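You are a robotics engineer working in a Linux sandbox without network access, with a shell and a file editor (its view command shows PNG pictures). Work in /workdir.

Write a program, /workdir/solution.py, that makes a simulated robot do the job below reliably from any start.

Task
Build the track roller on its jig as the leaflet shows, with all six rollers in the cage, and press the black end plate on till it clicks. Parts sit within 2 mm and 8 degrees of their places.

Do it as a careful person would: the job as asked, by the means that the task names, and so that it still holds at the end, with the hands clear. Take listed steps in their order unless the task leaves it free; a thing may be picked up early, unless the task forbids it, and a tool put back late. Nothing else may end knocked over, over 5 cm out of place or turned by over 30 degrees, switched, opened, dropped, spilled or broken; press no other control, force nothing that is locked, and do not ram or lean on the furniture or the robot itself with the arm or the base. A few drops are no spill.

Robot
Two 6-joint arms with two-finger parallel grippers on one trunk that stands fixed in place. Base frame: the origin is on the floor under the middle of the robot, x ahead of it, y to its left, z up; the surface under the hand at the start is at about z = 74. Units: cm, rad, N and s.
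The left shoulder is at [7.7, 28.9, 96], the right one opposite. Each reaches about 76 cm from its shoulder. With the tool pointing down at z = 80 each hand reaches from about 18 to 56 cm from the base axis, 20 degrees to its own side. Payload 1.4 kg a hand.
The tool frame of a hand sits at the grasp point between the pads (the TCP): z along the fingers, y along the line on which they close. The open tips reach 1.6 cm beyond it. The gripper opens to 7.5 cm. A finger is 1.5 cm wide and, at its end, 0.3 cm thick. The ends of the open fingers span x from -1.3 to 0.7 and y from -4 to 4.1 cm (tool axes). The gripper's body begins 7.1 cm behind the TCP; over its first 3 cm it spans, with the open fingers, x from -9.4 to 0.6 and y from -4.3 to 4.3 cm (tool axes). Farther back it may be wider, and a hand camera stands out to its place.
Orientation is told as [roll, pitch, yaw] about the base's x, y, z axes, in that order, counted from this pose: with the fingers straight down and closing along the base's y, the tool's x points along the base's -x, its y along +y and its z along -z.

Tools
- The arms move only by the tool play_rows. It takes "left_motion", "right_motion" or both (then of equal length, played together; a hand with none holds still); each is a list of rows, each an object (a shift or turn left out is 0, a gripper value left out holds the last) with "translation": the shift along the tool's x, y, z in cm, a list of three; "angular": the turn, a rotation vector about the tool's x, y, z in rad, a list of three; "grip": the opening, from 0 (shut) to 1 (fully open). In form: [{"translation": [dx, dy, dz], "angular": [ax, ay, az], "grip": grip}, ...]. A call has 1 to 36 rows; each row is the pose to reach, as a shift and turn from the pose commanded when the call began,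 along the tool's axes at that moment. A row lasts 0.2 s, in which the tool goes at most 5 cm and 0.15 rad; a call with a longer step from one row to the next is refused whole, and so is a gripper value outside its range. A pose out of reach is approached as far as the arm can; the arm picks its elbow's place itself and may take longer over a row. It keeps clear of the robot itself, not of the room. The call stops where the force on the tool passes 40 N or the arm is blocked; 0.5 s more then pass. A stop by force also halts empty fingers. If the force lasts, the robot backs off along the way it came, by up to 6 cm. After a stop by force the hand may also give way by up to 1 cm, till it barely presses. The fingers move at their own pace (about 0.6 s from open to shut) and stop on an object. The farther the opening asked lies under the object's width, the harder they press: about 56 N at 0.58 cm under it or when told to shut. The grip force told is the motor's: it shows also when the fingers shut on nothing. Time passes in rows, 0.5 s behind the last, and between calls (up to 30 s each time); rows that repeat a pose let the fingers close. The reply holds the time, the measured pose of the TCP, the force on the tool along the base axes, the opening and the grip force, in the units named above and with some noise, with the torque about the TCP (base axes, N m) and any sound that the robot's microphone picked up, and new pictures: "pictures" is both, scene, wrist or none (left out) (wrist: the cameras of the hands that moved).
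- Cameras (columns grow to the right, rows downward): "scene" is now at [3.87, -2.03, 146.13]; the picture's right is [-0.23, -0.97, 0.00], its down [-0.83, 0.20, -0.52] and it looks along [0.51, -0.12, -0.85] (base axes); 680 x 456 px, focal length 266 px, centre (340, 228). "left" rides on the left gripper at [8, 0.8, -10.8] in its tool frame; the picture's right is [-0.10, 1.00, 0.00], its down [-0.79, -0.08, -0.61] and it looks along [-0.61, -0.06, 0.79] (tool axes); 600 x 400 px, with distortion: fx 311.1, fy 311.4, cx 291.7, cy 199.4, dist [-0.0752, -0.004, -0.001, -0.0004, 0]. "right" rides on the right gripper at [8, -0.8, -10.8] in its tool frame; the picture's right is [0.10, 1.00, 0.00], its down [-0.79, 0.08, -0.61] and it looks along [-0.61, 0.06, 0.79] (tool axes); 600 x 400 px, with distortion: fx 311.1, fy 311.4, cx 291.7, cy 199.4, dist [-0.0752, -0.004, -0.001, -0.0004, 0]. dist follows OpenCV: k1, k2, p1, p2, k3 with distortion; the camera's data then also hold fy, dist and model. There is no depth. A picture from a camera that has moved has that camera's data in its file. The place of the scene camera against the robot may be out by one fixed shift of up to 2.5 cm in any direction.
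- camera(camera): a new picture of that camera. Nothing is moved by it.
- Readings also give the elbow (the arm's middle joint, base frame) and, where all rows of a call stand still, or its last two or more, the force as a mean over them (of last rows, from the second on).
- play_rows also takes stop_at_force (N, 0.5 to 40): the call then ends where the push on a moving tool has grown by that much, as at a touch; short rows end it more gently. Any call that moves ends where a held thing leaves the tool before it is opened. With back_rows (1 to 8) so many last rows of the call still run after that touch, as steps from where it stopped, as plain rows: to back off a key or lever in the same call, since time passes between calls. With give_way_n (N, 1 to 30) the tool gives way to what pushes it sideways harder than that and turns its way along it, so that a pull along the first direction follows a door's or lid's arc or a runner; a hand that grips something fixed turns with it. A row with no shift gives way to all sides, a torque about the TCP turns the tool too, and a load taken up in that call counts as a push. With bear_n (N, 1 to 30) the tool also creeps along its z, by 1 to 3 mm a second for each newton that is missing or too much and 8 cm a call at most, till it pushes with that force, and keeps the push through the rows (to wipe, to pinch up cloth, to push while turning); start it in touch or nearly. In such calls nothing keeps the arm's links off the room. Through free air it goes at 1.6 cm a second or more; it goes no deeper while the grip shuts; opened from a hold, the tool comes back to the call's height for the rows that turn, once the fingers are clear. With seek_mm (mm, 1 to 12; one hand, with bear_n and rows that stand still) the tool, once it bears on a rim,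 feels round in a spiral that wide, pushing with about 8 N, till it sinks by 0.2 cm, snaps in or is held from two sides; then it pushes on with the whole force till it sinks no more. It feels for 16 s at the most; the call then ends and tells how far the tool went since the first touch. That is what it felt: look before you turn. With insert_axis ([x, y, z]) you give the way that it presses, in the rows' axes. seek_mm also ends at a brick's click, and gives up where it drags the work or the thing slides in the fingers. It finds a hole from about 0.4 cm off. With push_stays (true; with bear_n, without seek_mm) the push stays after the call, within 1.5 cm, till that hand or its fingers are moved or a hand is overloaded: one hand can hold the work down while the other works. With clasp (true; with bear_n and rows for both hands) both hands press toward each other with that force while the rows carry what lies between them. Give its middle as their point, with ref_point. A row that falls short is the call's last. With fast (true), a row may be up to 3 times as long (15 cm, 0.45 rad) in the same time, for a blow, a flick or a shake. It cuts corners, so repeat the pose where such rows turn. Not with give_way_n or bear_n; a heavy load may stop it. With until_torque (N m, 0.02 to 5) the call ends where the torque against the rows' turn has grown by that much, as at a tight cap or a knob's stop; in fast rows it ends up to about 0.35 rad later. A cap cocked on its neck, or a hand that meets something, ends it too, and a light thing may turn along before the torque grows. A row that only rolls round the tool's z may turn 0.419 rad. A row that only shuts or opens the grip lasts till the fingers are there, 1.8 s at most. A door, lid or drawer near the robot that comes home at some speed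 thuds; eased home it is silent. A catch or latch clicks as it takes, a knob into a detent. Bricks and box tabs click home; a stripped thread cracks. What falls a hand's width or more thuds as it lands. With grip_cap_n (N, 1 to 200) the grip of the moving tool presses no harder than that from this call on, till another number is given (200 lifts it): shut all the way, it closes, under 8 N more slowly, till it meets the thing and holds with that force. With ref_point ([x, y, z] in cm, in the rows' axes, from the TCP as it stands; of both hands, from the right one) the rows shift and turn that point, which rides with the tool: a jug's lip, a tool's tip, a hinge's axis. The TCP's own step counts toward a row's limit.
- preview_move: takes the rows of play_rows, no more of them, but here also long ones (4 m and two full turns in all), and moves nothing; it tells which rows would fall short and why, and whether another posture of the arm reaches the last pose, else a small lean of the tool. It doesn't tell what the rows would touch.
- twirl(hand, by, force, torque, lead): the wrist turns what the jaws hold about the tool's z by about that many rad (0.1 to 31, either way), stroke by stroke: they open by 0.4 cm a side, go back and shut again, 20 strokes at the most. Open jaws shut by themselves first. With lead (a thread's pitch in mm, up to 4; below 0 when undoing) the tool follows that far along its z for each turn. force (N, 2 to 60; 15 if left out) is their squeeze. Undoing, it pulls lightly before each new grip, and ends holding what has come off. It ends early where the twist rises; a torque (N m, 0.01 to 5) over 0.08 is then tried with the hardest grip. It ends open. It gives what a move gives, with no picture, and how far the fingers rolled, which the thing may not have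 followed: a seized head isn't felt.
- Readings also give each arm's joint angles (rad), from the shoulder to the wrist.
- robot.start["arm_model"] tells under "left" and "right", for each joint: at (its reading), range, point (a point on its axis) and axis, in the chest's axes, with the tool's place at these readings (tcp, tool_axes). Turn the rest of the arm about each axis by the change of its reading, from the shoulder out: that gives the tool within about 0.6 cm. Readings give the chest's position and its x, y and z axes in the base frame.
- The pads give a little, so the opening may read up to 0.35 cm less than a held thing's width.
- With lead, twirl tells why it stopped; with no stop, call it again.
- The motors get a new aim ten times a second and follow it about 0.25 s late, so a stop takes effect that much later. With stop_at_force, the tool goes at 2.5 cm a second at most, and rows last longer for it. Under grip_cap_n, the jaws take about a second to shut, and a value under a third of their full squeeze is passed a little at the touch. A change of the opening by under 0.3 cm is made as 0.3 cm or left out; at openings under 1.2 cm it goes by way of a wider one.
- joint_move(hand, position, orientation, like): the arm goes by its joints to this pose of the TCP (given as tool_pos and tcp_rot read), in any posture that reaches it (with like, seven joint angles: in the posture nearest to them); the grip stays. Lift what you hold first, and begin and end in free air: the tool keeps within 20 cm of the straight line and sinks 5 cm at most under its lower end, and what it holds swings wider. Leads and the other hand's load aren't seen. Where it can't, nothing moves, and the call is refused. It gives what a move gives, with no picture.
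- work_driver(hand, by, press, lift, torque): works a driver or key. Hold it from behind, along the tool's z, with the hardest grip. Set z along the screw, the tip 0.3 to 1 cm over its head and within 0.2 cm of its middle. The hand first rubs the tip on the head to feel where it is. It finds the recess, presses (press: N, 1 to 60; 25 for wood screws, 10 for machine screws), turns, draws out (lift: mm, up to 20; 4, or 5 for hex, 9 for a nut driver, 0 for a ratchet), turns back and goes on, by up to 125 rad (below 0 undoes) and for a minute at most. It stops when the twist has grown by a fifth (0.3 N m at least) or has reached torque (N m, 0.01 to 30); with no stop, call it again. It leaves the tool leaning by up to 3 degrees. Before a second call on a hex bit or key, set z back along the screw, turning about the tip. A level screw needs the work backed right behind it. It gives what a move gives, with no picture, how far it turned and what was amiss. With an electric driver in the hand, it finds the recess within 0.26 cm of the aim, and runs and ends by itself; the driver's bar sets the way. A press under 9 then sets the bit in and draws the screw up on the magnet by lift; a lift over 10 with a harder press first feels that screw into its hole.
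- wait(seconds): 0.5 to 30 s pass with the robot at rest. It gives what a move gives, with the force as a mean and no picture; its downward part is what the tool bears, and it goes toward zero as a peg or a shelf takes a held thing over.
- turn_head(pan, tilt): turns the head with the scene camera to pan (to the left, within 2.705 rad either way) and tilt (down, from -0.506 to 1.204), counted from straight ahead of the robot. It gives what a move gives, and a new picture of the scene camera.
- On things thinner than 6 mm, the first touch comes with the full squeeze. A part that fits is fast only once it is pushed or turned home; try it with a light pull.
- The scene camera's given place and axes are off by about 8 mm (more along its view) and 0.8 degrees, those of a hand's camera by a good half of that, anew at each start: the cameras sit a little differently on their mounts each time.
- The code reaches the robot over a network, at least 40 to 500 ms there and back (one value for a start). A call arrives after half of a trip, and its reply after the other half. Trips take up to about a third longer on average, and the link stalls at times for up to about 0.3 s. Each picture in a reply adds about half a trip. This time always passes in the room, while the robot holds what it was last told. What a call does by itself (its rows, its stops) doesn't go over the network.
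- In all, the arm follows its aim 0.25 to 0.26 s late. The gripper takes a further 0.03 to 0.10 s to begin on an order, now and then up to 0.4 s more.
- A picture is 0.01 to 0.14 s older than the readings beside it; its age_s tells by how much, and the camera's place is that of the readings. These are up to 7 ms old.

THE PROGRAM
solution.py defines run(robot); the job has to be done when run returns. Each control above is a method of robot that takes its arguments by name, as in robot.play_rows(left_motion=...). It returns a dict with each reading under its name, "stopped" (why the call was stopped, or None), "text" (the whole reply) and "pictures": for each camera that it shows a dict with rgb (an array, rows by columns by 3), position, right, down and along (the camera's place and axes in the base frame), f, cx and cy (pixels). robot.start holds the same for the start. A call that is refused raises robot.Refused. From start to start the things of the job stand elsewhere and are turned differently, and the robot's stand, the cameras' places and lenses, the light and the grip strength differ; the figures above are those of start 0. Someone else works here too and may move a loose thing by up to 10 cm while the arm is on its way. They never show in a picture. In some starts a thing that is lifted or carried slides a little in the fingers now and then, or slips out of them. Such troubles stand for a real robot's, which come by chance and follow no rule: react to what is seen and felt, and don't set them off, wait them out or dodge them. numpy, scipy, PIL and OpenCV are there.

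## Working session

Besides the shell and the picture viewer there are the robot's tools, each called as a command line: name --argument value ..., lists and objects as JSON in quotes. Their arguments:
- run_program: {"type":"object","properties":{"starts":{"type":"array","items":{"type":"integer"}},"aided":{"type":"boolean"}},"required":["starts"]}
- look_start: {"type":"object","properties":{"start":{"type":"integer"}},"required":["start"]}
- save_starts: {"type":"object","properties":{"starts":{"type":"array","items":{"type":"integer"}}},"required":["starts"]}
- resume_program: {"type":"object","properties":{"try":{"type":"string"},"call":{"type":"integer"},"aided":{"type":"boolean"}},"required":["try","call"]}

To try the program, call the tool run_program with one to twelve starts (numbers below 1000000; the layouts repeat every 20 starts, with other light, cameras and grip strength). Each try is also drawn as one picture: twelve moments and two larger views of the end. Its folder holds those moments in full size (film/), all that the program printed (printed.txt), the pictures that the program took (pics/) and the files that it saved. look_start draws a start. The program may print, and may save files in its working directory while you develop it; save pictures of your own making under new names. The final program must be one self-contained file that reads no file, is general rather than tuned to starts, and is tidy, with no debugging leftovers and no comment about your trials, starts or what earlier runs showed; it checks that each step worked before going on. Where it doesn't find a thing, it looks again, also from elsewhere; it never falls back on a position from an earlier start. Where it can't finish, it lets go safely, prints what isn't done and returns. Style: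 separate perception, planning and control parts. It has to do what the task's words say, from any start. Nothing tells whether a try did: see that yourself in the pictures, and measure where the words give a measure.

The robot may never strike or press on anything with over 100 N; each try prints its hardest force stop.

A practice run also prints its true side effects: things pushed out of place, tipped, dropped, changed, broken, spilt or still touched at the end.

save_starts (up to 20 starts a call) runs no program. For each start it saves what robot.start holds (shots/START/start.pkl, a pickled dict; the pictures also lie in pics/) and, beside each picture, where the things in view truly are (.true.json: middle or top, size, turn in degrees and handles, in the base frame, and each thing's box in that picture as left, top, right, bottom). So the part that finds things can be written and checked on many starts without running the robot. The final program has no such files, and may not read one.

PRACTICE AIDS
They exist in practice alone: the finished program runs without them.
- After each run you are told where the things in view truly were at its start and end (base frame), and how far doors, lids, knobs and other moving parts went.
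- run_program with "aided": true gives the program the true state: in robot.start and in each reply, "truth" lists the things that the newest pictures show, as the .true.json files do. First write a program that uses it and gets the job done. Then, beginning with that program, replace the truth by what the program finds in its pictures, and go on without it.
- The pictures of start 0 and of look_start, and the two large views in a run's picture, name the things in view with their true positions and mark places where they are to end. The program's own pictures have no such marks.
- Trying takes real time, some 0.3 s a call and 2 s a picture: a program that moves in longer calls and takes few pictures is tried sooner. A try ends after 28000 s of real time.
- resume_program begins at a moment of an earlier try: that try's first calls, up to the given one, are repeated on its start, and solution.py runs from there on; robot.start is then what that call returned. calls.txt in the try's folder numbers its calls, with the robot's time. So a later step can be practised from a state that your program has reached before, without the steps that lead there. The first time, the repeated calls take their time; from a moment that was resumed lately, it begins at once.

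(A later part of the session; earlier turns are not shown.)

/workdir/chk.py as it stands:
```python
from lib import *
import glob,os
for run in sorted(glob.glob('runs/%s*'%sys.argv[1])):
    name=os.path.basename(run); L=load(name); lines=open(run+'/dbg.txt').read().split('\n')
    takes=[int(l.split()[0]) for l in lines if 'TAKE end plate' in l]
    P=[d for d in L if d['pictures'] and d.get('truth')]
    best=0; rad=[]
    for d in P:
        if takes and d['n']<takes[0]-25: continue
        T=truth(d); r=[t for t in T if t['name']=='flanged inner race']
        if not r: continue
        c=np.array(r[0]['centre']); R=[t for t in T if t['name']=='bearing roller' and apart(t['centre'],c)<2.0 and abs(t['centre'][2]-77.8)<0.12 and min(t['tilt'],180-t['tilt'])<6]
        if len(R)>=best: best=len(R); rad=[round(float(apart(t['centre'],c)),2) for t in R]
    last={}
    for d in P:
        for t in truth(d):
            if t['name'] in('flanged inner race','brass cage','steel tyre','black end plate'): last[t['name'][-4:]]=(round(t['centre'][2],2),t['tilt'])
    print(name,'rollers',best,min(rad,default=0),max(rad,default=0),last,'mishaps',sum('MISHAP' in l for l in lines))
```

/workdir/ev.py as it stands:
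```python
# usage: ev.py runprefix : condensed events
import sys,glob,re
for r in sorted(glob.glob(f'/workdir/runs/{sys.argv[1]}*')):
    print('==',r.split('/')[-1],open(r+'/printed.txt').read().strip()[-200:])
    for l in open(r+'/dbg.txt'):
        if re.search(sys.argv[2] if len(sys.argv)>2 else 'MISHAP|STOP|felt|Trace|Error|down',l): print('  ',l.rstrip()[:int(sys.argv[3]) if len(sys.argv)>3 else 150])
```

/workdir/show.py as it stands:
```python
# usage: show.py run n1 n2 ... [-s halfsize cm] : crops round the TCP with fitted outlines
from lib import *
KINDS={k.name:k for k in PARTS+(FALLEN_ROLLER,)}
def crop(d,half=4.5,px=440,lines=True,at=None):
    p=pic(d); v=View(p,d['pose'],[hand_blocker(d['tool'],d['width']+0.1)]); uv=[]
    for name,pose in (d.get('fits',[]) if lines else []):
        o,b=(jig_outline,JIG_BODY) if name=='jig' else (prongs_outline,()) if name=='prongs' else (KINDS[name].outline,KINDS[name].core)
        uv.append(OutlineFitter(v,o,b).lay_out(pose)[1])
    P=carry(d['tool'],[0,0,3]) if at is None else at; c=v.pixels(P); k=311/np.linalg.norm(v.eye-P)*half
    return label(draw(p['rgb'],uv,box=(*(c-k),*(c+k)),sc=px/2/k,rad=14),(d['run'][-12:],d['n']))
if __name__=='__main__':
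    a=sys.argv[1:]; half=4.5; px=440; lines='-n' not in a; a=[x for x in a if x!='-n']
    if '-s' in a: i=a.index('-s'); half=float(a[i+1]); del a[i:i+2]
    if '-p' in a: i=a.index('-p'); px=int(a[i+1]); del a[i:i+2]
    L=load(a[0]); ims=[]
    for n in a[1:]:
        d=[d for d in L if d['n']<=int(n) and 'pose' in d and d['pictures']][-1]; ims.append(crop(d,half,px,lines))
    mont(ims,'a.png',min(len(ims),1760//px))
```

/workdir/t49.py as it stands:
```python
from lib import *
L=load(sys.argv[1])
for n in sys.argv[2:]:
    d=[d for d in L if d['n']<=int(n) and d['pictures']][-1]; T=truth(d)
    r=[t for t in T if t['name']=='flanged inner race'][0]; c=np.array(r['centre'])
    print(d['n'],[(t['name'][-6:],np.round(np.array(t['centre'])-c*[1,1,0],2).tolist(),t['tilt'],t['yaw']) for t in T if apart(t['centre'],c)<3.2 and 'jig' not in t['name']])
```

run_program --starts '[412,413,414,415,416,417,418,419,423,424,426,433]' --aided true

```text
start 412: the program ran to its end; ended at 1373 s after 493 calls; force stops 0; side effects: none; picture: runs/033_start412/film.png
truly, at the start (base frame, cm): flanged inner race middle [23.1, 27.4, 75.8], turned 24.0 degrees; brass cage middle [33.5, 21.0, 74.9], turned 107.0 degrees; steel tyre middle [33.4, 32.8, 75.2], turned 135.0 degrees; bearing roller middle [23.1, 18.6, 75.0], turned -96.0 degrees; bearing roller middle [38.7, 19.8, 75.0], turned 130.0 degrees; bearing roller middle [42.7, 9.8, 75.0], turned 101.0 degrees; bearing roller middle [41.2, 1.7, 75.0], turned 1.0 degrees; bearing roller middle [35.5, 11.8, 75.8], turned 55.0 degrees; bearing roller middle [46.3, -0.2, 75.0], turned -100.0 degrees; black end plate middle [18.7, -2.0, 74.4], turned -68.0 degrees; roller block middle [32.3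, -5.0, 74.6], turned -90.0 degrees; green steel type middle [34.9, -20.3, 77.0], turned -90.0 degrees; blue hose plug middle [32.9, 41.4, 74.7], turned -180.0 degrees; green hose plug middle [23.9, 43.9, 74.7], turned -180.0 degrees; purple steel type middle [39.7, -20.3, 77.0], turned -90.0 degrees; red steel type middle [34.9, -24.7, 77.0], turned 0.0 degrees
truly, at the end (base frame, cm): flanged inner race middle [33.8, 8.5, 77.8], turned -96.0 degrees; steel tyre middle [33.9, 8.5, 77.7], turned 143.0 degrees; bearing roller middle [32.4, 9.3, 77.8], turned 93.0 degrees; black end plate middle [33.8, 8.5, 79.3], turned -119.0 degrees; green hose plug middle [23.9, 43.9, 74.7], turned -180.0 degrees; blue steel type middle [34.9, -51.3, 77.0], turned 0.0 degrees; orange steel type middle [34.9, -55.7, 77.0], turned -90.0 degrees; red hose plug middle [28.4, 56.9, 74.7], turned -180.0 degrees; blue hose plug middle [32.9, 41.4, 74.7], turned -180.0 degrees; yellow steel type middle [39.7, -51.3, 77.0], turned -90.0 degrees; type block middle [37.3, -53.5, 75.1], turned -90.0 degrees; yellow hose plug middle [37.4, 54.9, 74.7], turned -180.0 degrees; brass wedge middle [45.8, -43.0, 77.2], turned -90.0 degrees; red steel type middle [34.9, -24.7, 77.0], turned 0.0 degrees; wedge block middle [45.8, -43.0, 75.2], turned -90.0 degrees; white steel type middle [39.7, -24.7, 77.0], turned -180.0 degrees
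The track roller is built.

start 413: the program ran to its end; ended at 1246 s after 472 calls; force stops 0; side effects: none; picture: runs/033_start413/film.png
truly, at the start (base frame, cm): flanged inner race middle [20.7, -12.2, 75.8], turned 69.0 degrees; brass cage middle [43.7, 21.0, 74.9], turned 18.0 degrees; steel tyre middle [41.3, 30.7, 75.2], turned 60.0 degrees; bearing roller middle [47.4, 12.2, 75.0], turned 94.0 degrees; bearing roller middle [48.9, -12.8, 75.0], turned 150.0 degrees; bearing roller middle [26.2, 4.8, 75.0], turned -75.0 degrees; bearing roller middle [33.8, 21.9, 75.0], turned -161.0 degrees; bearing roller middle [29.2, 16.5, 75.0], turned 178.0 degrees; bearing roller middle [40.1, 8.4, 74.6], turned 89.0 degrees; black end plate middle [45.0, -5.4, 74.4], turned -149.0 degrees; roller block middle [32.3, -5.0, 74.6], turned -90.0 degrees; green steel type middle [34.9, -20.3, 77.0], turned -90.0 degrees; purple steel type middle [39.7, -20.3, 77.0], turned -90.0 degrees; blue hose plug middle [32.9, 41.4, 74.7], turned -180.0 degrees; red steel type middle [34.9, -24.7, 77.0], turned 0.0 degrees; type block middle [37.3, -22.5, 75.1], turned -90.0 degrees
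truly, at the end (base frame, cm): flanged inner race middle [33.8, 8.5, 77.8], turned -51.0 degrees; steel tyre middle [33.9, 8.5, 77.7], turned 40.0 degrees; black end plate middle [33.8, 8.5, 79.3], turned -139.0 degrees; green hose plug middle [23.9, 43.9, 74.7], turned -180.0 degrees; blue steel type middle [34.9, -51.3, 77.0], turned 0.0 degrees; red hose plug middle [28.4, 56.9, 74.7], turned -180.0 degrees; blue hose plug middle [32.9, 41.4, 74.7], turned -180.0 degrees; orange steel type middle [34.9, -55.7, 77.0], turned -90.0 degrees; yellow steel type middle [39.7, -51.3, 77.0], turned -90.0 degrees; type block middle [37.3, -53.5, 75.1], turned -90.0 degrees; yellow hose plug middle [37.4, 54.9, 74.7], turned -180.0 degrees; brass wedge middle [45.8, -43.0, 77.2], turned -90.0 degrees; red steel type middle [34.9, -24.7, 77.0], turned 0.0 degrees; wedge block middle [45.8, -43.0, 75.2], turned -90.0 degrees; white steel type middle [39.7, -24.7, 77.0], turned -180.0 degrees; green steel type middle [34.9, -20.3, 77.0], turned -90.0 degrees
The track roller is built.

start 414: the program ran to its end; ended at 1699 s after 616 calls; force stops 0; side effects: none; picture: runs/033_start414/film.png
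truly, at the start (base frame, cm): flanged inner race middle [37.8, 1.2, 75.8], turned 70.0 degrees; brass cage middle [48.9, 23.3, 74.9], turned -5.0 degrees; steel tyre middle [62.4, 4.3, 75.2], turned -165.0 degrees; bearing roller middle [32.3, -5.1, 75.0], turned 101.0 degrees; bearing roller middle [36.7, -12.1, 75.0], turned 63.0 degrees; bearing roller middle [46.2, -19.0, 75.0], turned 104.0 degrees; bearing roller middle [48.9, -3.7, 74.6], turned 179.0 degrees; bearing roller middle [55.8, 6.9, 75.0], turned -15.0 degrees; bearing roller middle [54.0, 15.8, 75.0], turned 26.0 degrees; black end plate middle [63.3, -7.1, 74.4], turned -46.0 degrees; roller block middle [47.3, -10.0, 74.6], turned -90.0 degrees; green steel type middle [49.9, -25.3, 77.0], turned -90.0 degrees; red steel type middle [49.9, -29.7, 77.0], turned 0.0 degrees; purple steel type middle [54.7, -25.3, 77.0], turned -90.0 degrees; green hose plug middle [38.9, 38.9, 74.7], turned -180.0 degrees; type block middle [52.3, -27.5, 75.1], turned -90.0 degrees
truly, at the end (base frame, cm): flanged inner race middle [48.8, 3.5, 77.8], turned 81.0 degrees; steel tyre middle [48.8, 3.5, 77.7], turned 141.0 degrees; black end plate middle [48.8, 3.5, 79.3], turned -8.0 degrees; green hose plug middle [38.9, 38.9, 74.7], turned -180.0 degrees; red hose plug middle [43.4, 51.9, 74.7], turned -180.0 degrees; blue steel type middle [49.9, -56.3, 77.0], turned 0.0 degrees; blue hose plug middle [47.9, 36.4, 74.7], turned -180.0 degrees; orange steel type middle [49.9, -60.7, 77.0], turned -90.0 degrees; red steel type middle [49.9, -29.7, 77.0], turned 0.0 degrees; yellow hose plug middle [52.4, 49.9, 74.7], turned -180.0 degrees; type block middle [52.3, -58.5, 75.1], turned -90.0 degrees; yellow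 steel type middle [54.7, -56.3, 77.0], turned -90.0 degrees
The track roller is built.

start 415: the program ran to its end; ended at 1201 s after 439 calls; force stops 0; side effects: none; picture: runs/033_start415/film.png
truly, at the start (base frame, cm): flanged inner race middle [31.8, 4.1, 75.8], turned -149.0 degrees; brass cage middle [30.9, 35.7, 74.9], turned 47.0 degrees; steel tyre middle [46.5, 24.4, 75.2], turned 59.0 degrees; bearing roller middle [56.3, -3.5, 75.0], turned -5.0 degrees; bearing roller middle [32.6, -11.4, 75.0], turned -136.0 degrees; bearing roller middle [38.0, 1.7, 75.0], turned 34.0 degrees; bearing roller middle [51.6, 17.5, 75.0], turned 53.0 degrees; bearing roller middle [34.4, 11.1, 75.0], turned 114.0 degrees; bearing roller middle [55.2, 2.8, 75.0], turned -111.0 degrees; black end plate middle [54.4, 10.6, 74.4], turned -43.0 degrees; blue steel type middle [44.9, -51.3, 77.0], turned 0.0 degrees; orange steel type middle [44.9, -55.7, 77.0], turned -90.0 degrees; yellow steel type middle [49.7, -51.3, 77.0], turned -90.0 degrees; type block middle [47.3, -53.5, 75.1], turned -90.0 degrees; red steel type middle [44.9, -24.7, 77.0], turned 0.0 degrees; brass wedge middle [55.8, -43.0, 77.2], turned -90.0 degrees
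truly, at the end (base frame, cm): flanged inner race middle [43.8, 8.5, 77.8], turned -129.0 degrees; steel tyre middle [43.8, 8.5, 77.7], turned 40.0 degrees; black end plate middle [43.8, 8.5, 79.3], turned -53.0 degrees; green hose plug middle [33.9, 43.9, 74.7], turned -180.0 degrees; red hose plug middle [38.4, 56.9, 74.7], turned -180.0 degrees; blue hose plug middle [42.9, 41.4, 74.7], turned -180.0 degrees; blue steel type middle [44.9, -51.3, 77.0], turned 0.0 degrees; orange steel type middle [44.9, -55.7, 77.0], turned -90.0 degrees; yellow hose plug middle [47.4, 54.9, 74.7], turned -180.0 degrees; type block middle [47.3, -53.5, 75.1], turned -90.0 degrees; yellow steel type middle [49.7, -51.3, 77.0], turned -90.0 degrees; red steel type middle [44.9, -24.7, 77.0], turned 0.0 degrees
The track roller is built.

start 416: the program ran to its end; ended at 1157 s after 426 calls; force stops 0; side effects: none; picture: runs/033_start416/film.png
truly, at the start (base frame, cm): flanged inner race middle [50.9, -16.1, 75.8], turned 130.0 degrees; brass cage middle [34.2, 15.1, 74.9], turned 10.0 degrees; steel tyre middle [43.9, 13.0, 75.2], turned 124.0 degrees; bearing roller middle [53.3, -27.4, 75.0], turned -141.0 degrees; bearing roller middle [47.6, -2.0, 75.0], turned -66.0 degrees; bearing roller middle [51.9, -7.9, 75.0], turned -13.0 degrees; bearing roller middle [44.0, -21.6, 75.0], turned -65.0 degrees; bearing roller middle [29.0, -6.7, 75.0], turned -69.0 degrees; bearing roller middle [26.8, -10.6, 75.0], turned 87.0 degrees; black end plate middle [52.3, 4.1, 74.4], turned 165.0 degrees; roller block middle [37.3, -15.0, 74.6], turned -90.0 degrees; green steel type middle [39.9, -30.3, 77.0], turned -90.0 degrees; red steel type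 middle [39.9, -34.7, 77.0], turned 0.0 degrees; purple steel type middle [44.7, -30.3, 77.0], turned -90.0 degrees; type block middle [42.3, -32.5, 75.1], turned -90.0 degrees; white steel type middle [44.7, -34.7, 77.0], turned -180.0 degrees
truly, at the end (base frame, cm): flanged inner race middle [38.8, -1.5, 77.8], turned -120.0 degrees; steel tyre middle [38.8, -1.5, 77.7], turned 55.0 degrees; black end plate middle [38.8, -1.5, 79.3], turned 135.0 degrees; red hose plug middle [33.4, 46.9, 74.7], turned -180.0 degrees; green hose plug middle [28.9, 33.9, 74.7], turned -180.0 degrees; red steel type middle [39.9, -34.7, 77.0], turned 0.0 degrees; blue steel type middle [39.9, -61.3, 77.0], turned 0.0 degrees; yellow hose plug middle [42.4, 44.9, 74.7], turned -180.0 degrees; green steel type middle [39.9, -30.3, 77.0], turned -90.0 degrees; blue hose plug middle [37.9, 31.4, 74.7], turned -180.0 degrees; orange steel type middle [39.9, -65.7, 77.0], turned -90.0 degrees; white steel type middle [44.7, -34.7, 77.0], turned -180.0 degrees; yellow steel type middle [44.7, -61.3, 77.0], turned -90.0 degrees; type block middle [42.3, -32.5, 75.1], turned -90.0 degrees; type block middle [42.3, -63.5, 75.1], turned -90.0 degrees; purple steel type middle [44.7, -30.3, 77.0], turned -90.0 degrees
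The track roller is built.

start 417: the program ran to its end; ended at 1072 s after 422 calls; force stops 0; side effects: none; picture: runs/033_start417/film.png
truly, at the start (base frame, cm): flanged inner race middle [45.9, 18.7, 75.8], turned -10.0 degrees; brass cage middle [40.5, -13.8, 74.9], turned -120.0 degrees; steel tyre middle [57.4, 10.8, 75.2], turned -57.0 degrees; bearing roller middle [33.2, -9.8, 75.0], turned 89.0 degrees; bearing roller middle [45.7, -20.5, 75.0], turned -162.0 degrees; bearing roller middle [53.6, -13.4, 75.0], turned -125.0 degrees; bearing roller middle [37.0, 11.1, 75.0], turned 168.0 degrees; bearing roller middle [33.9, 3.9, 75.0], turned 67.0 degrees; bearing roller middle [33.7, -0.9, 75.0], turned -76.0 degrees; black end plate middle [28.7, 7.0, 74.4], turned -75.0 degrees; blue hose plug middle [18.8, 27.8, 74.7], turned -135.0 degrees; roller block middle [51.1, -5.4, 74.6], turned -45.0 degrees; leaflet middle [61.1, 30.6, 87.3], turned -41.0 degrees; green steel type middle [63.8, -14.4, 77.0], turned -45.0 degrees; purple steel type middle [67.2, -11.0, 77.0], turned -45.0 degrees; red steel type middle [66.9, -17.5, 77.0], turned 45.0 degrees
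truly, at the end (base frame, cm): flanged inner race middle [42.7, 5.2, 77.8], turned -59.0 degrees; steel tyre middle [42.6, 5.2, 77.7], turned -68.0 degrees; black end plate middle [42.7, 5.2, 79.3], turned -84.0 degrees; hose chart middle [27.0, 65.9, 87.3], turned -45.0 degrees; blue hose plug middle [18.8, 27.8, 74.7], turned -135.0 degrees
The track roller is built.

start 418: the program ran to its end; ended at 1241 s after 469 calls; force stops 0; side effects: none; picture: runs/033_start418/film.png
truly, at the start (base frame, cm): flanged inner race middle [29.3, 15.2, 75.8], turned -143.0 degrees; brass cage middle [47.6, -13.2, 74.9], turned -177.0 degrees; steel tyre middle [53.3, 7.4, 75.2], turned -68.0 degrees; bearing roller middle [31.9, 1.7, 75.0], turned 25.0 degrees; bearing roller middle [24.3, -16.5, 75.0], turned 168.0 degrees; bearing roller middle [31.4, -13.1, 75.0], turned 141.0 degrees; bearing roller middle [48.6, -3.0, 75.0], turned -90.0 degrees; bearing roller middle [31.2, -28.0, 75.0], turned 69.0 degrees; bearing roller middle [30.7, -6.4, 75.0], turned 14.0 degrees; black end plate middle [53.3, -21.4, 74.4], turned 168.0 degrees; roller block middle [37.3, -20.0, 74.6], turned -90.0 degrees; blue hose plug middle [37.9, 26.4, 74.7], turned -180.0 degrees; green hose plug middle [28.9, 28.9, 74.7], turned -180.0 degrees; green steel type middle [39.9, -35.3, 77.0], turned -90.0 degrees; purple steel type middle [44.7, -35.3, 77.0], turned -90.0 degrees; red steel type middle [39.9, -39.7, 77.0], turned 0.0 degrees
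truly, at the end (base frame, cm): flanged inner race middle [38.8, -6.5, 77.8], turned 86.0 degrees; brass cage middle [38.8, -6.5, 77.4], turned -150.0 degrees; steel tyre middle [38.8, -6.5, 77.7], turned -88.0 degrees; bearing roller middle [37.3, -7.3, 77.8], turned -49.0 degrees; bearing roller middle [40.2, -7.3, 77.8], turned -157.0 degrees; black end plate middle [38.8, -6.5, 79.3], turned 98.0 degrees; red hose plug middle [33.4, 41.9, 74.7], turned -180.0 degrees; red steel type middle [39.9, -39.7, 77.0], turned 0.0 degrees; green hose plug middle [28.9, 28.9, 74.7], turned -180.0 degrees; green steel type middle [39.9, -35.3, 77.0], turned -90.0 degrees; white steel type middle [44.7, -39.7, 77.0], turned -180.0 degrees; yellow hose plug middle [42.4, 39.9, 74.7], turned -180.0 degrees; type block middle [42.3, -37.5, 75.1], turned -90.0 degrees; blue steel type middle [39.9, -66.3, 77.0], turned 0.0 degrees; purple steel type middle [44.7, -35.3, 77.0], turned -90.0 degrees; blue hose plug middle [37.9, 26.4, 74.7], turned -180.0 degrees
The track roller is built.

start 419: the program ran to its end; ended at 1155 s after 440 calls; force stops 0; side effects: none; picture: runs/033_start419/film.png
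truly, at the start (base frame, cm): flanged inner race middle [45.8, 3.8, 75.8], turned 175.0 degrees; brass cage middle [38.8, 26.2, 74.9], turned 38.0 degrees; steel tyre middle [47.0, 15.5, 75.2], turned -109.0 degrees; bearing roller middle [34.8, -24.8, 75.0], turned -79.0 degrees; bearing roller middle [30.4, -22.8, 75.0], turned 147.0 degrees; bearing roller middle [36.6, 1.2, 75.8], turned 172.0 degrees; bearing roller middle [42.1, 9.2, 75.0], turned -37.0 degrees; bearing roller middle [27.7, 3.6, 75.0], turned 37.0 degrees; bearing roller middle [23.7, -0.7, 75.0], turned -164.0 degrees; black end plate middle [44.2, -8.7, 74.4], turned -18.0 degrees; roller block middle [32.3, -15.0, 74.6], turned -90.0 degrees; green steel type middle [34.9, -30.3, 77.0], turned -90.0 degrees; purple steel type middle [39.7, -30.3, 77.0], turned -90.0 degrees; red steel type middle [34.9, -34.7, 77.0], turned 0.0 degrees; type block middle [37.3, -32.5, 75.1], turned -90.0 degrees; white steel type middle [39.7, -34.7, 77.0], turned -180.0 degrees
truly, at the end (base frame, cm): flanged inner race middle [33.8, -1.5, 77.8], turned 165.0 degrees; brass cage middle [33.8, -1.5, 77.4], turned 91.0 degrees; steel tyre middle [33.9, -1.6, 77.7], turned -109.0 degrees; bearing roller middle [35.3, -2.3, 77.8], turned 27.0 degrees; bearing roller middle [33.9, -3.2, 77.8], turned -7.0 degrees; bearing roller middle [32.4, -2.4, 77.8], turned -83.0 degrees; bearing roller middle [32.3, -0.7, 77.8], turned -104.0 degrees; black end plate middle [33.8, -1.5, 79.3], turned 2.0 degrees; red hose plug middle [28.4, 46.9, 74.7], turned -180.0 degrees; red steel type middle [34.9, -34.7, 77.0], turned 0.0 degrees; blue steel type middle [34.9, -61.3, 77.0], turned 0.0 degrees; green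 hose plug middle [23.9, 33.9, 74.7], turned -180.0 degrees; green steel type middle [34.9, -30.3, 77.0], turned -90.0 degrees; white steel type middle [39.7, -34.7, 77.0], turned -180.0 degrees; orange steel type middle [34.9, -65.7, 77.0], turned -90.0 degrees; yellow hose plug middle [37.4, 44.9, 74.7], turned -180.0 degrees
The track roller is built.

start 423: the program ran to its end; ended at 1489 s after 580 calls; force stops 0; side effects: none; picture: runs/033_start423/film.png
truly, at the start (base frame, cm): flanged inner race middle [33.6, 6.6, 75.8], turned -96.0 degrees; brass cage middle [18.5, 1.7, 74.9], turned 23.0 degrees; steel tyre middle [38.4, 19.1, 75.2], turned 153.0 degrees; bearing roller middle [44.1, 11.5, 75.0], turned -61.0 degrees; bearing roller middle [28.4, -12.7, 74.6], turned 80.0 degrees; bearing roller middle [26.7, 1.7, 75.0], turned 40.0 degrees; bearing roller middle [29.3, 18.7, 75.0], turned -102.0 degrees; bearing roller middle [25.8, -16.9, 75.0], turned -141.0 degrees; bearing roller middle [37.5, 12.3, 75.0], turned -9.0 degrees; black end plate middle [23.1, 10.8, 74.4], turned 65.0 degrees; roller block middle [36.7, -12.9, 74.6], turned -79.0 degrees; blue hose plug middle [32.9, 31.4, 74.7], turned -180.0 degrees; green hose plug middle [23.9, 33.9, 74.7], turned -180.0 degrees; green steel type middle [34.9, -30.3, 77.0], turned -90.0 degrees; purple steel type middle [39.7, -30.3, 77.0], turned -90.0 degrees; type block middle [37.3, -32.5, 75.1], turned -90.0 degrees
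truly, at the end (base frame, cm): flanged inner race middle [33.8, -1.5, 77.8], turned -70.0 degrees; brass cage middle [33.8, -1.5, 77.4], turned -152.0 degrees; steel tyre middle [33.9, -1.5, 77.7], turned 154.0 degrees; bearing roller middle [32.3, -2.3, 77.8], turned 78.0 degrees; bearing roller middle [33.9, 0.2, 77.8], turned -131.0 degrees; bearing roller middle [33.7, -3.2, 77.8], turned -103.0 degrees; black end plate middle [33.8, -1.5, 79.3], turned -142.0 degrees; red hose plug middle [28.4, 46.9, 74.7], turned -180.0 degrees; green hose plug middle [23.9, 33.9, 74.7], turned -180.0 degrees; blue steel type middle [34.9, -61.3, 77.0], turned 0.0 degrees; red steel type middle [34.9, -34.7, 77.0], turned 0.0 degrees; yellow hose plug middle [37.4, 44.9, 74.7], turned -180.0 degrees; orange steel type middle [34.9, -65.7, 77.0], turned -90.0 degrees; green steel type middle [34.9, -30.3, 77.0], turned -90.0 degrees; blue hose plug middle [32.9, 31.4, 74.7], turned -180.0 degrees; yellow steel type middle [39.7, -61.3, 77.0], turned -90.0 degrees
The track roller is built.

start 424: the program ran to its end; ended at 4423 s after 1532 calls; force stops 1, the hardest at 40 N; side effects: tool number leaflet was pushed out of place; picture: runs/033_start424/film.png
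truly, at the start (base frame, cm): flanged inner race middle [44.1, -28.2, 75.8], turned -156.0 degrees; brass cage middle [42.4, 4.7, 74.9], turned 153.0 degrees; steel tyre middle [33.3, 3.5, 75.2], turned 74.0 degrees; bearing roller middle [51.2, -17.0, 75.0], turned 131.0 degrees; bearing roller middle [32.1, -27.2, 75.0], turned -135.0 degrees; bearing roller middle [50.4, -0.2, 75.0], turned 174.0 degrees; bearing roller middle [46.1, -20.5, 75.0], turned 173.0 degrees; bearing roller middle [24.6, 0.1, 75.0], turned -124.0 degrees; black end plate middle [45.3, -13.0, 74.4], turned -12.0 degrees; green steel type middle [34.9, -35.3, 77.0], turned -90.0 degrees; purple steel type middle [39.7, -35.3, 77.0], turned -90.0 degrees; red steel type middle [34.9, -39.7, 77.0], turned 0.0 degrees; white steel type middle [39.7, -39.7, 77.0], turned -180.0 degrees; type block middle [37.3, -37.5, 75.1], turned -90.0 degrees; roller block middle [32.3, -20.0, 74.6], turned -90.0 degrees; blue hose plug middle [32.9, 26.4, 74.7], turned -180.0 degrees
truly, at the end (base frame, cm): flanged inner race middle [33.8, -6.5, 77.8], turned -113.0 degrees; brass cage middle [33.8, -6.4, 77.4], turned 165.0 degrees; steel tyre middle [33.9, -6.5, 77.7], turned 58.0 degrees; bearing roller middle [34.3, -8.1, 77.8], turned 106.0 degrees; black end plate middle [45.3, -13.0, 74.4], turned -12.0 degrees; red hose plug middle [28.4, 41.9, 74.7], turned -180.0 degrees; red steel type middle [34.9, -39.7, 77.0], turned 0.0 degrees; green steel type middle [34.9, -35.3, 77.0], turned -90.0 degrees; white steel type middle [39.7, -40.0, 77.1], turned 180.0 degrees; green hose plug middle [23.9, 28.9, 74.7], turned -180.0 degrees; type block middle [37.3, -37.5, 75.1], turned -90.0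 degrees; yellow hose plug middle [37.4, 39.9, 74.7], turned -180.0 degrees; purple steel type middle [39.7, -35.3, 77.0], turned -90.0 degrees; blue steel type middle [34.9, -66.3, 77.0], turned 0.0 degrees; blue hose plug middle [32.9, 26.4, 74.7], turned -180.0 degrees; brass wedge middle [45.8, -58.0, 77.2], turned -90.0 degrees
Not done: the left arm was stopped: stopped in row 16 (left hand): the arm was blocked (hand on something outside); the commanded pose is now the measured one; not fitted: 1 x roller, 1 x end plate.

start 426: the program ran to its end; ended at 1238 s after 463 calls; force stops 0; side effects: none; picture: runs/033_start426/film.png
truly, at the start (base frame, cm): flanged inner race middle [34.2, 4.7, 75.8], turned -136.0 degrees; brass cage middle [19.9, 2.6, 74.9], turned 46.0 degrees; steel tyre middle [41.7, -15.4, 75.2], turned -160.0 degrees; bearing roller middle [40.6, -25.0, 75.0], turned -15.0 degrees; bearing roller middle [23.6, -37.0, 75.0], turned -79.0 degrees; bearing roller middle [41.4, 2.9, 75.0], turned -12.0 degrees; bearing roller middle [48.6, 1.1, 75.0], turned -42.0 degrees; bearing roller middle [21.7, -21.5, 75.0], turned 40.0 degrees; bearing roller middle [41.5, -34.1, 75.0], turned -81.0 degrees; black end plate middle [47.4, -23.7, 74.4], turned 98.0 degrees; roller block middle [32.3, -25.0, 74.6], turned -90.0 degrees; green steel type middle [34.9, -40.3, 77.0], turned -90.0 degrees; purple steel type middle [39.7, -40.3, 77.0], turned -90.0 degrees; red steel type middle [34.9, -44.7, 77.0], turned 0.0 degrees; type block middle [37.3, -42.5, 75.1], turned -90.0 degrees; white steel type middle [39.7, -44.7, 77.0], turned -180.0 degrees
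truly, at the end (base frame, cm): flanged inner race middle [33.8, -11.5, 77.8], turned -156.0 degrees; brass cage middle [33.8, -11.4, 77.4], turned 31.0 degrees; steel tyre middle [33.8, -11.4, 77.7], turned -99.0 degrees; bearing roller middle [32.4, -10.6, 77.8], turned 150.0 degrees; black end plate middle [33.8, -11.5, 79.3], turned 138.0 degrees; red steel type middle [34.9, -44.7, 77.0], turned 0.0 degrees; green steel type middle [34.9, -40.3, 77.0], turned -90.0 degrees; red hose plug middle [28.4, 36.9, 74.7], turned -180.0 degrees; white steel type middle [39.7, -44.7, 77.0], turned -180.0 degrees; type block middle [37.3, -42.5, 75.1], turned -90.0 degrees; purple steel type middle [39.7, -40.3, 77.0], turned -90.0 degrees; yellow hose plug middle [37.4, 34.9, 74.7], turned -180.0 degrees; green hose plug middle [23.9, 23.9, 74.7], turned -180.0 degrees; roller block middle [32.3, -25.0, 74.6], turned -90.0 degrees; blue steel type middle [34.9, -71.3, 77.0], turned 0.0 degrees; brass wedge middle [45.8, -63.0, 77.2], turned -90.0 degrees
The track roller is built.

start 433: the program ran to its end; ended at 1858 s after 647 calls; force stops 0; side effects: none; picture: runs/033_start433/film.png
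truly, at the start (base frame, cm): flanged inner race middle [20.7, -12.2, 75.8], turned 69.0 degrees; brass cage middle [43.7, 21.0, 74.9], turned 18.0 degrees; steel tyre middle [41.3, 30.7, 75.2], turned 60.0 degrees; bearing roller middle [47.4, 12.3, 75.0], turned 94.0 degrees; bearing roller middle [48.9, -12.8, 75.0], turned 150.0 degrees; bearing roller middle [26.2, 4.8, 75.0], turned -75.0 degrees; bearing roller middle [33.8, 21.9, 75.0], turned -161.0 degrees; bearing roller middle [29.2, 16.5, 75.0], turned 178.0 degrees; bearing roller middle [40.1, 8.4, 74.6], turned 89.0 degrees; black end plate middle [45.0, -5.4, 74.4], turned -149.0 degrees; roller block middle [32.3, -5.0, 74.6], turned -90.0 degrees; green steel type middle [34.9, -20.3, 77.0], turned -90.0 degrees; purple steel type middle [39.7, -20.3, 77.0], turned -90.0 degrees; red steel type middle [34.9, -24.7, 77.0], turned 0.0 degrees; blue hose plug middle [32.9, 41.4, 74.7], turned -180.0 degrees; type block middle [37.3, -22.5, 75.1], turned -90.0 degrees
truly, at the end (base frame, cm): flanged inner race middle [33.8, 8.5, 77.8], turned -81.0 degrees; steel tyre middle [33.8, 8.6, 77.7], turned 42.0 degrees; black end plate middle [33.8, 8.5, 79.3], turned -148.0 degrees; green hose plug middle [23.9, 43.9, 74.7], turned -180.0 degrees; blue steel type middle [34.9, -51.3, 77.0], turned 0.0 degrees; orange steel type middle [34.9, -55.7, 77.0], turned -90.0 degrees; red hose plug middle [28.4, 56.9, 74.7], turned -180.0 degrees; blue hose plug middle [32.9, 41.4, 74.7], turned -180.0 degrees; yellow steel type middle [39.7, -51.3, 77.0], turned -90.0 degrees; type block middle [37.3, -53.5, 75.1], turned -90.0 degrees; yellow hose plug middle [37.4, 54.9, 74.7], turned -180.0 degrees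; brass wedge middle [45.8, -43.0, 77.2], turned -90.0 degrees; red steel type middle [34.9, -24.7, 77.0], turned 0.0 degrees; wedge block middle [45.8, -43.0, 75.2], turned -90.0 degrees; white steel type middle [39.7, -24.7, 77.0], turned -180.0 degrees; green steel type middle [34.9, -20.3, 77.0], turned -90.0 degrees
The track roller is built.
```

```bash
cd /workdir; python chk.py 033; python ev.py 033 'MISHAP|RESCUE|SHOVE|Trace|Error|STOPPED' 150 | grep -v 'is built'
```

```text
033_start412 rollers 6 1.61 1.7 {'race': (77.8, 0), 'cage': (77.4, 0), 'tyre': (77.7, 0), 'late': (79.3, 0)} mishaps 0
033_start413 rollers 6 1.66 1.7 {'race': (77.8, 0), 'cage': (77.4, 0), 'tyre': (77.7, 0), 'late': (79.3, 0)} mishaps 0
033_start414 rollers 6 1.6 1.72 {'race': (77.8, 0), 'cage': (77.4, 0), 'tyre': (77.7, 0), 'late': (79.3, 0)} mishaps 1
033_start415 rollers 6 1.6 1.75 {'race': (77.8, 0), 'cage': (77.4, 0), 'tyre': (77.7, 0), 'late': (79.3, 0)} mishaps 0
033_start416 rollers 6 1.61 1.7 {'race': (77.8, 0), 'cage': (77.4, 0), 'tyre': (77.7, 0), 'late': (79.3, 0)} mishaps 0
033_start417 rollers 6 1.63 1.77 {'race': (77.8, 0), 'cage': (77.4, 0), 'tyre': (77.7, 0), 'late': (79.3, 0)} mishaps 0
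033_start418 rollers 6 1.61 1.75 {'race': (77.8, 0), 'cage': (77.4, 0), 'tyre': (77.7, 0), 'late': (79.3, 0)} mishaps 0
033_start419 rollers 6 1.6 1.75 {'race': (77.8, 0), 'cage': (77.4, 0), 'tyre': (77.7, 0), 'late': (79.3, 0)} mishaps 0
033_start423 rollers 6 1.66 1.79 {'race': (77.8, 0), 'cage': (77.4, 0), 'tyre': (77.7, 0), 'late': (79.3, 0)} mishaps 2
033_start424 rollers 6 1.63 1.82 {'race': (77.8, 0), 'cage': (77.4, 0), 'tyre': (77.7, 0), 'late': (74.4, 0)} mishaps 11
033_start426 rollers 6 1.6 1.75 {'race': (77.8, 0), 'cage': (77.4, 0), 'tyre': (77.7, 0), 'late': (79.3, 0)} mishaps 1
033_start433 rollers 6 1.61 1.75 {'race': (77.8, 0), 'cage': (77.4, 0), 'tyre': (77.7, 0), 'late': (79.3, 0)} mishaps 3
   463 MISHAP the roller sits awry in the fingers
   202 MISHAP the fingers missed the roller
   522 MISHAP the end plate doesn't go in
== 033_start424 Not done: the left arm was stopped: stopped in row 16 (left hand): the arm was blocked (hand on something outside); the commanded pose is now the measured one; not fitted: 1 x roller, 1 x end plate.
   466 MISHAP the roller is out of reach
   716 MISHAP the roller is out of reach
   859 MISHAP the fallen roller is no longer there
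   1053 MISHAP the roller is out of reach
   1241 MISHAP the roller is out of reach
   1384 STOPPED stopped in row 5 (left hand): the force on the tool passed its limit at 40 N (the readings are from after the stop); the commanded pose i
   1384 MISHAP the left arm was stopped: stopped in row 5 (left hand): the force on the tool passed its limit at 40 N (the readings are from after the st
   1386 MISHAP the left arm was stopped: out of reach
   1397 MISHAP the roller is out of reach
   1408 MISHAP the roller is out of reach
   1413 MISHAP the roller is out of reach
   1530 STOPPED stopped in row 16 (left hand): the arm was blocked (hand on something outside); the commanded pose is now the measured one
   1530 MISHAP the left arm was stopped: stopped in row 16 (left hand): the arm was blocked (hand on something outside); the commanded pose is now the me
   182 MISHAP the roller is no longer there
   300 STOPPED stopped in row 10 (left hand): the held thing left the tool; the commanded pose is now the measured one
   300 MISHAP the roller left the fingers
   316 STOPPED stopped in row 4 (left hand): the held thing left the tool; the commanded pose is now the measured one
   316 MISHAP the roller left the fingers
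   332 STOPPED stopped in row 24 (left hand): the held thing left the tool; the commanded pose is now the measured one
   332 MISHAP the roller left the fingers
```

```bash
cd /workdir; grep -nE 'TAKE|MISHAP|RESCUE|SHOVE|unload|caught|felt' runs/033_start424/dbg.txt | cut -d: -f2- | cut -c1-170; python t49.py 033_start424 360 400 440 465 520 700 1000 1400
```

```text
71 TAKE inner race [45.1 -28.6 74.0] right 1.00 [0.0 8.0] [40.0 8.0]
104 TAKE cage [43.1 4.6 74.0] right 1.20 [32.9 15.0] [30.5 15.0]
144 TAKE tyre [34.1 3.5 74.0] right 0.90 [60.0 8.0] [40.0 8.0]
182 TAKE roller [33.1 -27.6 74.0] right 2.20 [90.0 0.0] [330.0 0.0]
209   caught 0.00 67.86
218 TAKE roller [25.3 -0.1 74.0] right 2.10 [90.0 0.0] [90.0 0.0]
242   felt -1.42 [-0.1 1.5 4.7]
257   caught 0.00 67.95
266 TAKE roller [47.1 -20.8 74.0] right 2.00 [290.0 0.0] [30.0 0.0]
300   caught 0.00 69.21
310 TAKE roller [52.2 -17.2 74.0] right 2.10 [280.0 0.0] [150.0 0.0]
337   caught 0.00 68.14
349 TAKE roller [51.1 -0.4 74.0] left 3.80 [210.0 -12.0] [210.0 -12.0]
379   caught 0.00 68.10
392 TAKE roller [17.3 -14.2 74.0] right 8.40 [0.0 -33.0] [280.0 -33.0]
418   caught 0.00 70.77
466 MISHAP the roller is out of reach
716 MISHAP the roller is out of reach
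855 TAKE fallen roller [41.2 -41.4 74.0] right 6.80 [357.1 22.0] [143.3 22.0]
859 MISHAP the fallen roller is no longer there
1053 MISHAP the roller is out of reach
1241 MISHAP the roller is out of reach
1384 MISHAP the left arm was stopped: stopped in row 5 (left hand): the force on the tool passed its limit at 40 N (the readings are from after the stop); the commanded p
1386 MISHAP the left arm was stopped: out of reach
1397 MISHAP the roller is out of reach
1408 MISHAP the roller is out of reach
1413 MISHAP the roller is out of reach
1530 MISHAP the left arm was stopped: stopped in row 16 (left hand): the arm was blocked (hand on something outside); the commanded pose is now the measured one
360 [('r race', [0.0, 0.0, 77.8], 0, -116.0), ('s cage', [-0.1, 0.0, 77.4], 0, 151.0), ('l tyre', [-0.1, 0.0, 77.7], 0, 54.0), ('roller', [-1.6, 0.8, 77.8], 0, 2.0), ('roller', [1.4, -0.9, 77.8], 0, 105.0), ('roller', [1.4, 0.8, 77.8], 0, -88.0), ('roller', [-0.1, 1.6, 77.8], 0, -125.0)]
398 [('r race', [0.0, 0.0, 77.8], 0, -116.0), ('s cage', [0.0, 0.0, 77.4], 0, 150.0), ('l tyre', [-0.1, 0.0, 77.7], 0, 54.0), ('roller', [-1.6, 0.8, 77.8], 0, 1.0), ('roller', [1.4, -0.9, 77.8], 0, 105.0), ('roller', [-1.4, -0.8, 77.8], 0, 174.0), ('roller', [1.4, 0.8, 77.8], 0, -88.0), ('roller', [0.0, 1.7, 77.8], 0, -125.0)]
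436 [('r race', [0.0, 0.0, 77.8], 0, -113.0), ('s cage', [0.0, 0.1, 77.4], 0, 165.0), ('l tyre', [0.1, 0.0, 77.7], 0, 58.0), ('roller', [0.5, -1.6, 77.8], 0, 106.0), ('roller', [-1.6, 0.4, 77.8], 0, 15.0), ('roller', [1.8, -0.3, 77.8], 0, 114.0), ('roller', [-1.1, -1.2, 77.8], 0, -173.0), ('roller', [1.2, 1.3, 77.8], 0, -75.0), ('roller', [-0.4, 1.7, 77.8], 0, -108.0)]
462 [('r race', [0.0, 0.0, 77.8], 0, -113.0), ('s cage', [0.0, 0.1, 77.4], 0, 165.0), ('l tyre', [0.1, 0.0, 77.7], 0, 58.0), ('roller', [0.5, -1.6, 77.8], 0, 106.0), ('roller', [-1.6, 0.4, 77.8], 0, 15.0), ('roller', [1.8, -0.3, 77.8], 0, 114.0), ('roller', [-1.1, -1.2, 77.8], 0, -173.0), ('roller', [1.2, 1.3, 77.8], 0, -75.0), ('roller', [-0.4, 1.7, 77.8], 0, -108.0)]
519 [('r race', [0.0, 0.0, 77.8], 0, -113.0), ('s cage', [0.0, 0.1, 77.4], 0, 165.0), ('l tyre', [0.1, 0.0, 77.7], 0, 58.0)]
699 [('r race', [0.0, 0.0, 77.8], 0, -113.0), ('s cage', [0.0, 0.1, 77.4], 0, 165.0), ('l tyre', [0.1, 0.0, 77.7], 0, 58.0), ('roller', [0.5, -1.6, 77.8], 0, 106.0), ('roller', [-1.6, 0.4, 77.8], 0, 15.0), ('roller', [1.8, -0.3, 77.8], 0, 114.0), ('roller', [-1.1, -1.2, 77.8], 0, -173.0), ('roller', [1.2, 1.3, 77.8], 0, -75.0), ('roller', [-0.4, 1.7, 77.8], 0, -108.0)]
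1000 [('r race', [0.0, 0.0, 77.8], 0, -113.0), ('s cage', [0.0, 0.1, 77.4], 0, 165.0), ('l tyre', [0.1, 0.0, 77.7], 0, 58.0), ('roller', [0.5, -1.6, 77.8], 0, 106.0)]
1397 [('r race', [0.0, 0.0, 77.8], 0, -113.0), ('s cage', [0.0, 0.1, 77.4], 0, 165.0), ('l tyre', [0.1, 0.0, 77.7], 0, 58.0)]
```

View /workdir/runs/033_start424/film.png

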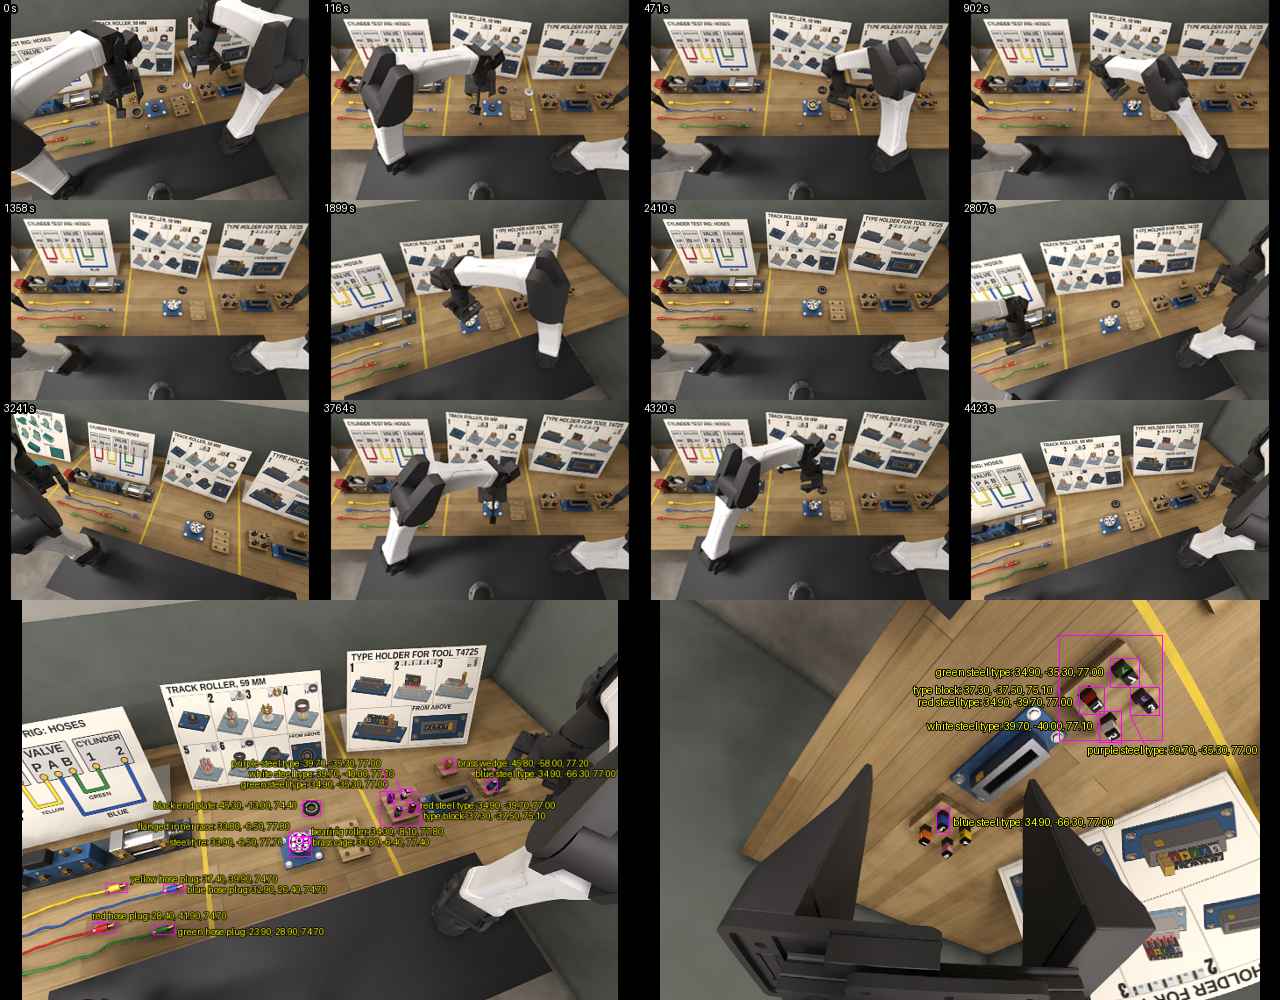

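```bash
cd /workdir; awk '$1>=392 && $1<=520' runs/033_start424/dbg.txt | cut -c1-150 | head -150
```

```text
392 TAKE roller [17.3 -14.2 74.0] right 8.40 [0.0 -33.0] [280.0 -33.0]
396   off [2.1 -1.2 -0.7]
398   off [0.5 0.4 -0.3]
400   shut 1.03 [-1.7 -0.0 -0.8]
401 load 0.00 0.00 [0.0 0.0 0.0 0.0 -0.0 -0.0] 0.25
401 load 0.00 0.00 [0.0 0.0 0.0 0.0 -0.0 -0.0] 0.70
405 jig 0.88 0.58 [0.3 -0.4 0.2 -0.1 0.1 -0.1]
405 load 0.92 0.50 [1.0 -0.0 1.1 0.0 -0.0 -0.0] 0.25
405 jig 0.87 0.58 [0.2 -0.4 0.1 -0.1 0.0 -0.0]
405 turned 0.88 0.67 0.13
405 gap 0.65 [-0.8 0.8 0.0]
405   off [1.1 -0.2 28.5]
410 load 0.73 0.46 [0.0 0.9 0.0 -0.0 0.0 0.0] 0.25
410 jig 0.88 0.58 [0.1 -0.2 0.0 0.1 -0.0 -0.1]
410 turned 0.84 0.67 0.12
410 gap 0.64 [-0.5 0.9 0.0]
410   off [-0.7 0.7 16.5]
413 load 0.88 0.46 [-0.1 0.2 -0.0 -0.0 -0.0 -0.0] 0.25
413 jig 0.87 0.58 [0.4 -0.1 -0.2 -0.1 -0.1 -0.0]
413 turned 0.91 0.67 -0.07
413 gap 0.55 [0.1 0.3 0.0]
413   off [0.2 -0.1 14.7]
414   in 0.35 [0.2 -0.1 -0.2] [0.10 -0.10 1.20]
415   in 0.00 [1.2 0.1 2.6] [-0.60 -1.20 3.20]
418   caught 0.00 70.77
423 jig 0.85 0.73 [-0.4 -0.0 -0.1 0.0 -0.1 0.0]
423 jig 0.86 0.73 [-0.4 -0.0 -0.0 -0.0 -0.1 0.0]
423 turned 0.94 0.35 14.81
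428 jig 0.82 0.44 [-0.7 1.1 -0.6 0.0 0.2 0.0]
428 jig 0.82 0.44 [-0.7 1.1 -0.6 0.0 0.2 0.0]
428 turned 0.94 0.35 15.42
432 jig 0.83 0.58 [-0.2 -0.1 -0.7 0.2 0.0 -0.2]
432 jig 0.84 0.58 [-0.1 -0.0 -0.6 0.2 0.0 -0.2]
432 turned 0.59 0.23 -19.18
436 jig 0.85 0.72 [-0.4 0.1 0.1 0.0 0.1 0.1]
436 jig 0.85 0.72 [-0.4 0.1 0.1 0.0 0.1 0.0]
436 turned 1.00 0.35 14.94
441 jig 0.83 0.72 [0.2 0.0 -0.2 -0.1 0.1 0.2]
441 jig 0.83 0.72 [0.1 0.0 -0.1 -0.1 0.1 0.2]
441 turned 0.95 0.40 15.12
445 jig 0.83 0.57 [-0.6 -0.7 0.4 -0.2 -0.2 -0.2]
445 jig 0.83 0.57 [-0.5 -0.6 0.4 -0.2 -0.2 -0.2]
445 turned 0.90 0.21 19.05
449 jig 0.88 0.64 [-0.0 -0.8 0.5 0.4 0.3 -0.0]
449 jig 0.87 0.65 [0.0 -0.7 0.4 0.4 0.3 -0.0]
449 turned 0.72 0.27 15.01
449 rummage roller 0.20 [0.6 -1.7 3.6] 6.23
453 jig 0.88 0.74 [0.1 -0.6 -0.2 -0.1 -0.0 -0.0]
453 jig 0.88 0.74 [0.1 -0.5 -0.2 -0.1 -0.0 -0.0]
453 turned 0.94 0.38 14.72
458 jig 0.81 0.51 [-0.2 0.7 -0.5 0.1 0.2 -0.0]
458 jig 0.80 0.51 [-0.2 0.6 -0.5 0.1 0.2 -0.0]
458 turned 0.73 0.31 15.82
462 jig 0.83 0.64 [0.3 -0.2 -1.0 0.2 -0.0 -0.1]
462 jig 0.83 0.64 [0.3 -0.1 -0.8 0.2 -0.1 -0.2]
462 turned 0.83 0.25 17.42
466 jig 0.89 0.66 [0.3 -1.0 0.2 0.3 0.2 -0.1]
466 jig 0.90 0.66 [0.3 -0.9 0.2 0.3 0.2 -0.1]
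466 turned 0.60 0.21 19.05
466 rummage roller 0.21 [0.6 -1.7 3.7] 4.61
466 MISHAP the roller is out of reach
471 jig 0.92 0.33 [-0.3 -0.4 -0.7 -0.0 0.0 -0.1]
471 recognise roller [46.6 -10.2 74.0] 0.52 [[0.40 [0.7 -1.1 0.0]] [0.40 [-1.4 -1.3 0.0]]]
471 locate roller 0.32 1.00 [-0.8 0.0 -0.0]
477 recognise roller [33.8 -36.8 74.0] 0.99 [[0.55 [1.9 0.6 0.0]]]
477 locate roller 0.47 1.00 [7.2 0.8 0.0]
481 recognise roller [36.2 -41.4 74.0] 0.99 [[0.92 [-0.4 1.3 0.0]]]
481 locate roller 0.39 1.00 [-2.4 0.4 -0.0]
485 recognise roller [35.8 -34.8 74.0] 1.00 [[0.98 [-0.1 -0.8 0.0]]]
485 locate roller 0.49 1.00 [4.0 -5.3 -0.0]
489 recognise roller [41.6 -35.8 74.0] 1.00 [[1.00 [-0.9 0.5 0.0]]]
489 locate roller 0.41 1.00 [-1.5 -3.6 0.0]
497 recognise roller [40.4 -41.0 74.0] 1.00 [[0.98 [0.1 1.2 0.0]]]
497 locate roller 0.53 1.00 [-0.2 -2.0 0.0]
501 recognise roller [35.0 -40.0 74.0] 1.00 [[0.99 [1.0 -0.1 0.0]]]
501 locate roller 0.75 1.00 [-2.7 -1.9 -0.0]
506 recognise roller [47.8 20.4 74.0] 0.70 []
511 recognise roller [36.8 -36.8 74.0] 0.84 [[1.00 [-1.4 1.2 0.0]]]
511 locate roller 0.45 1.00 [2.3 -5.4 -0.0]
```

```bash
cd /workdir; python show.py 033_start424 411 414 423 426 429 436 -s 4 -p 400
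```

```text
(no output)
```

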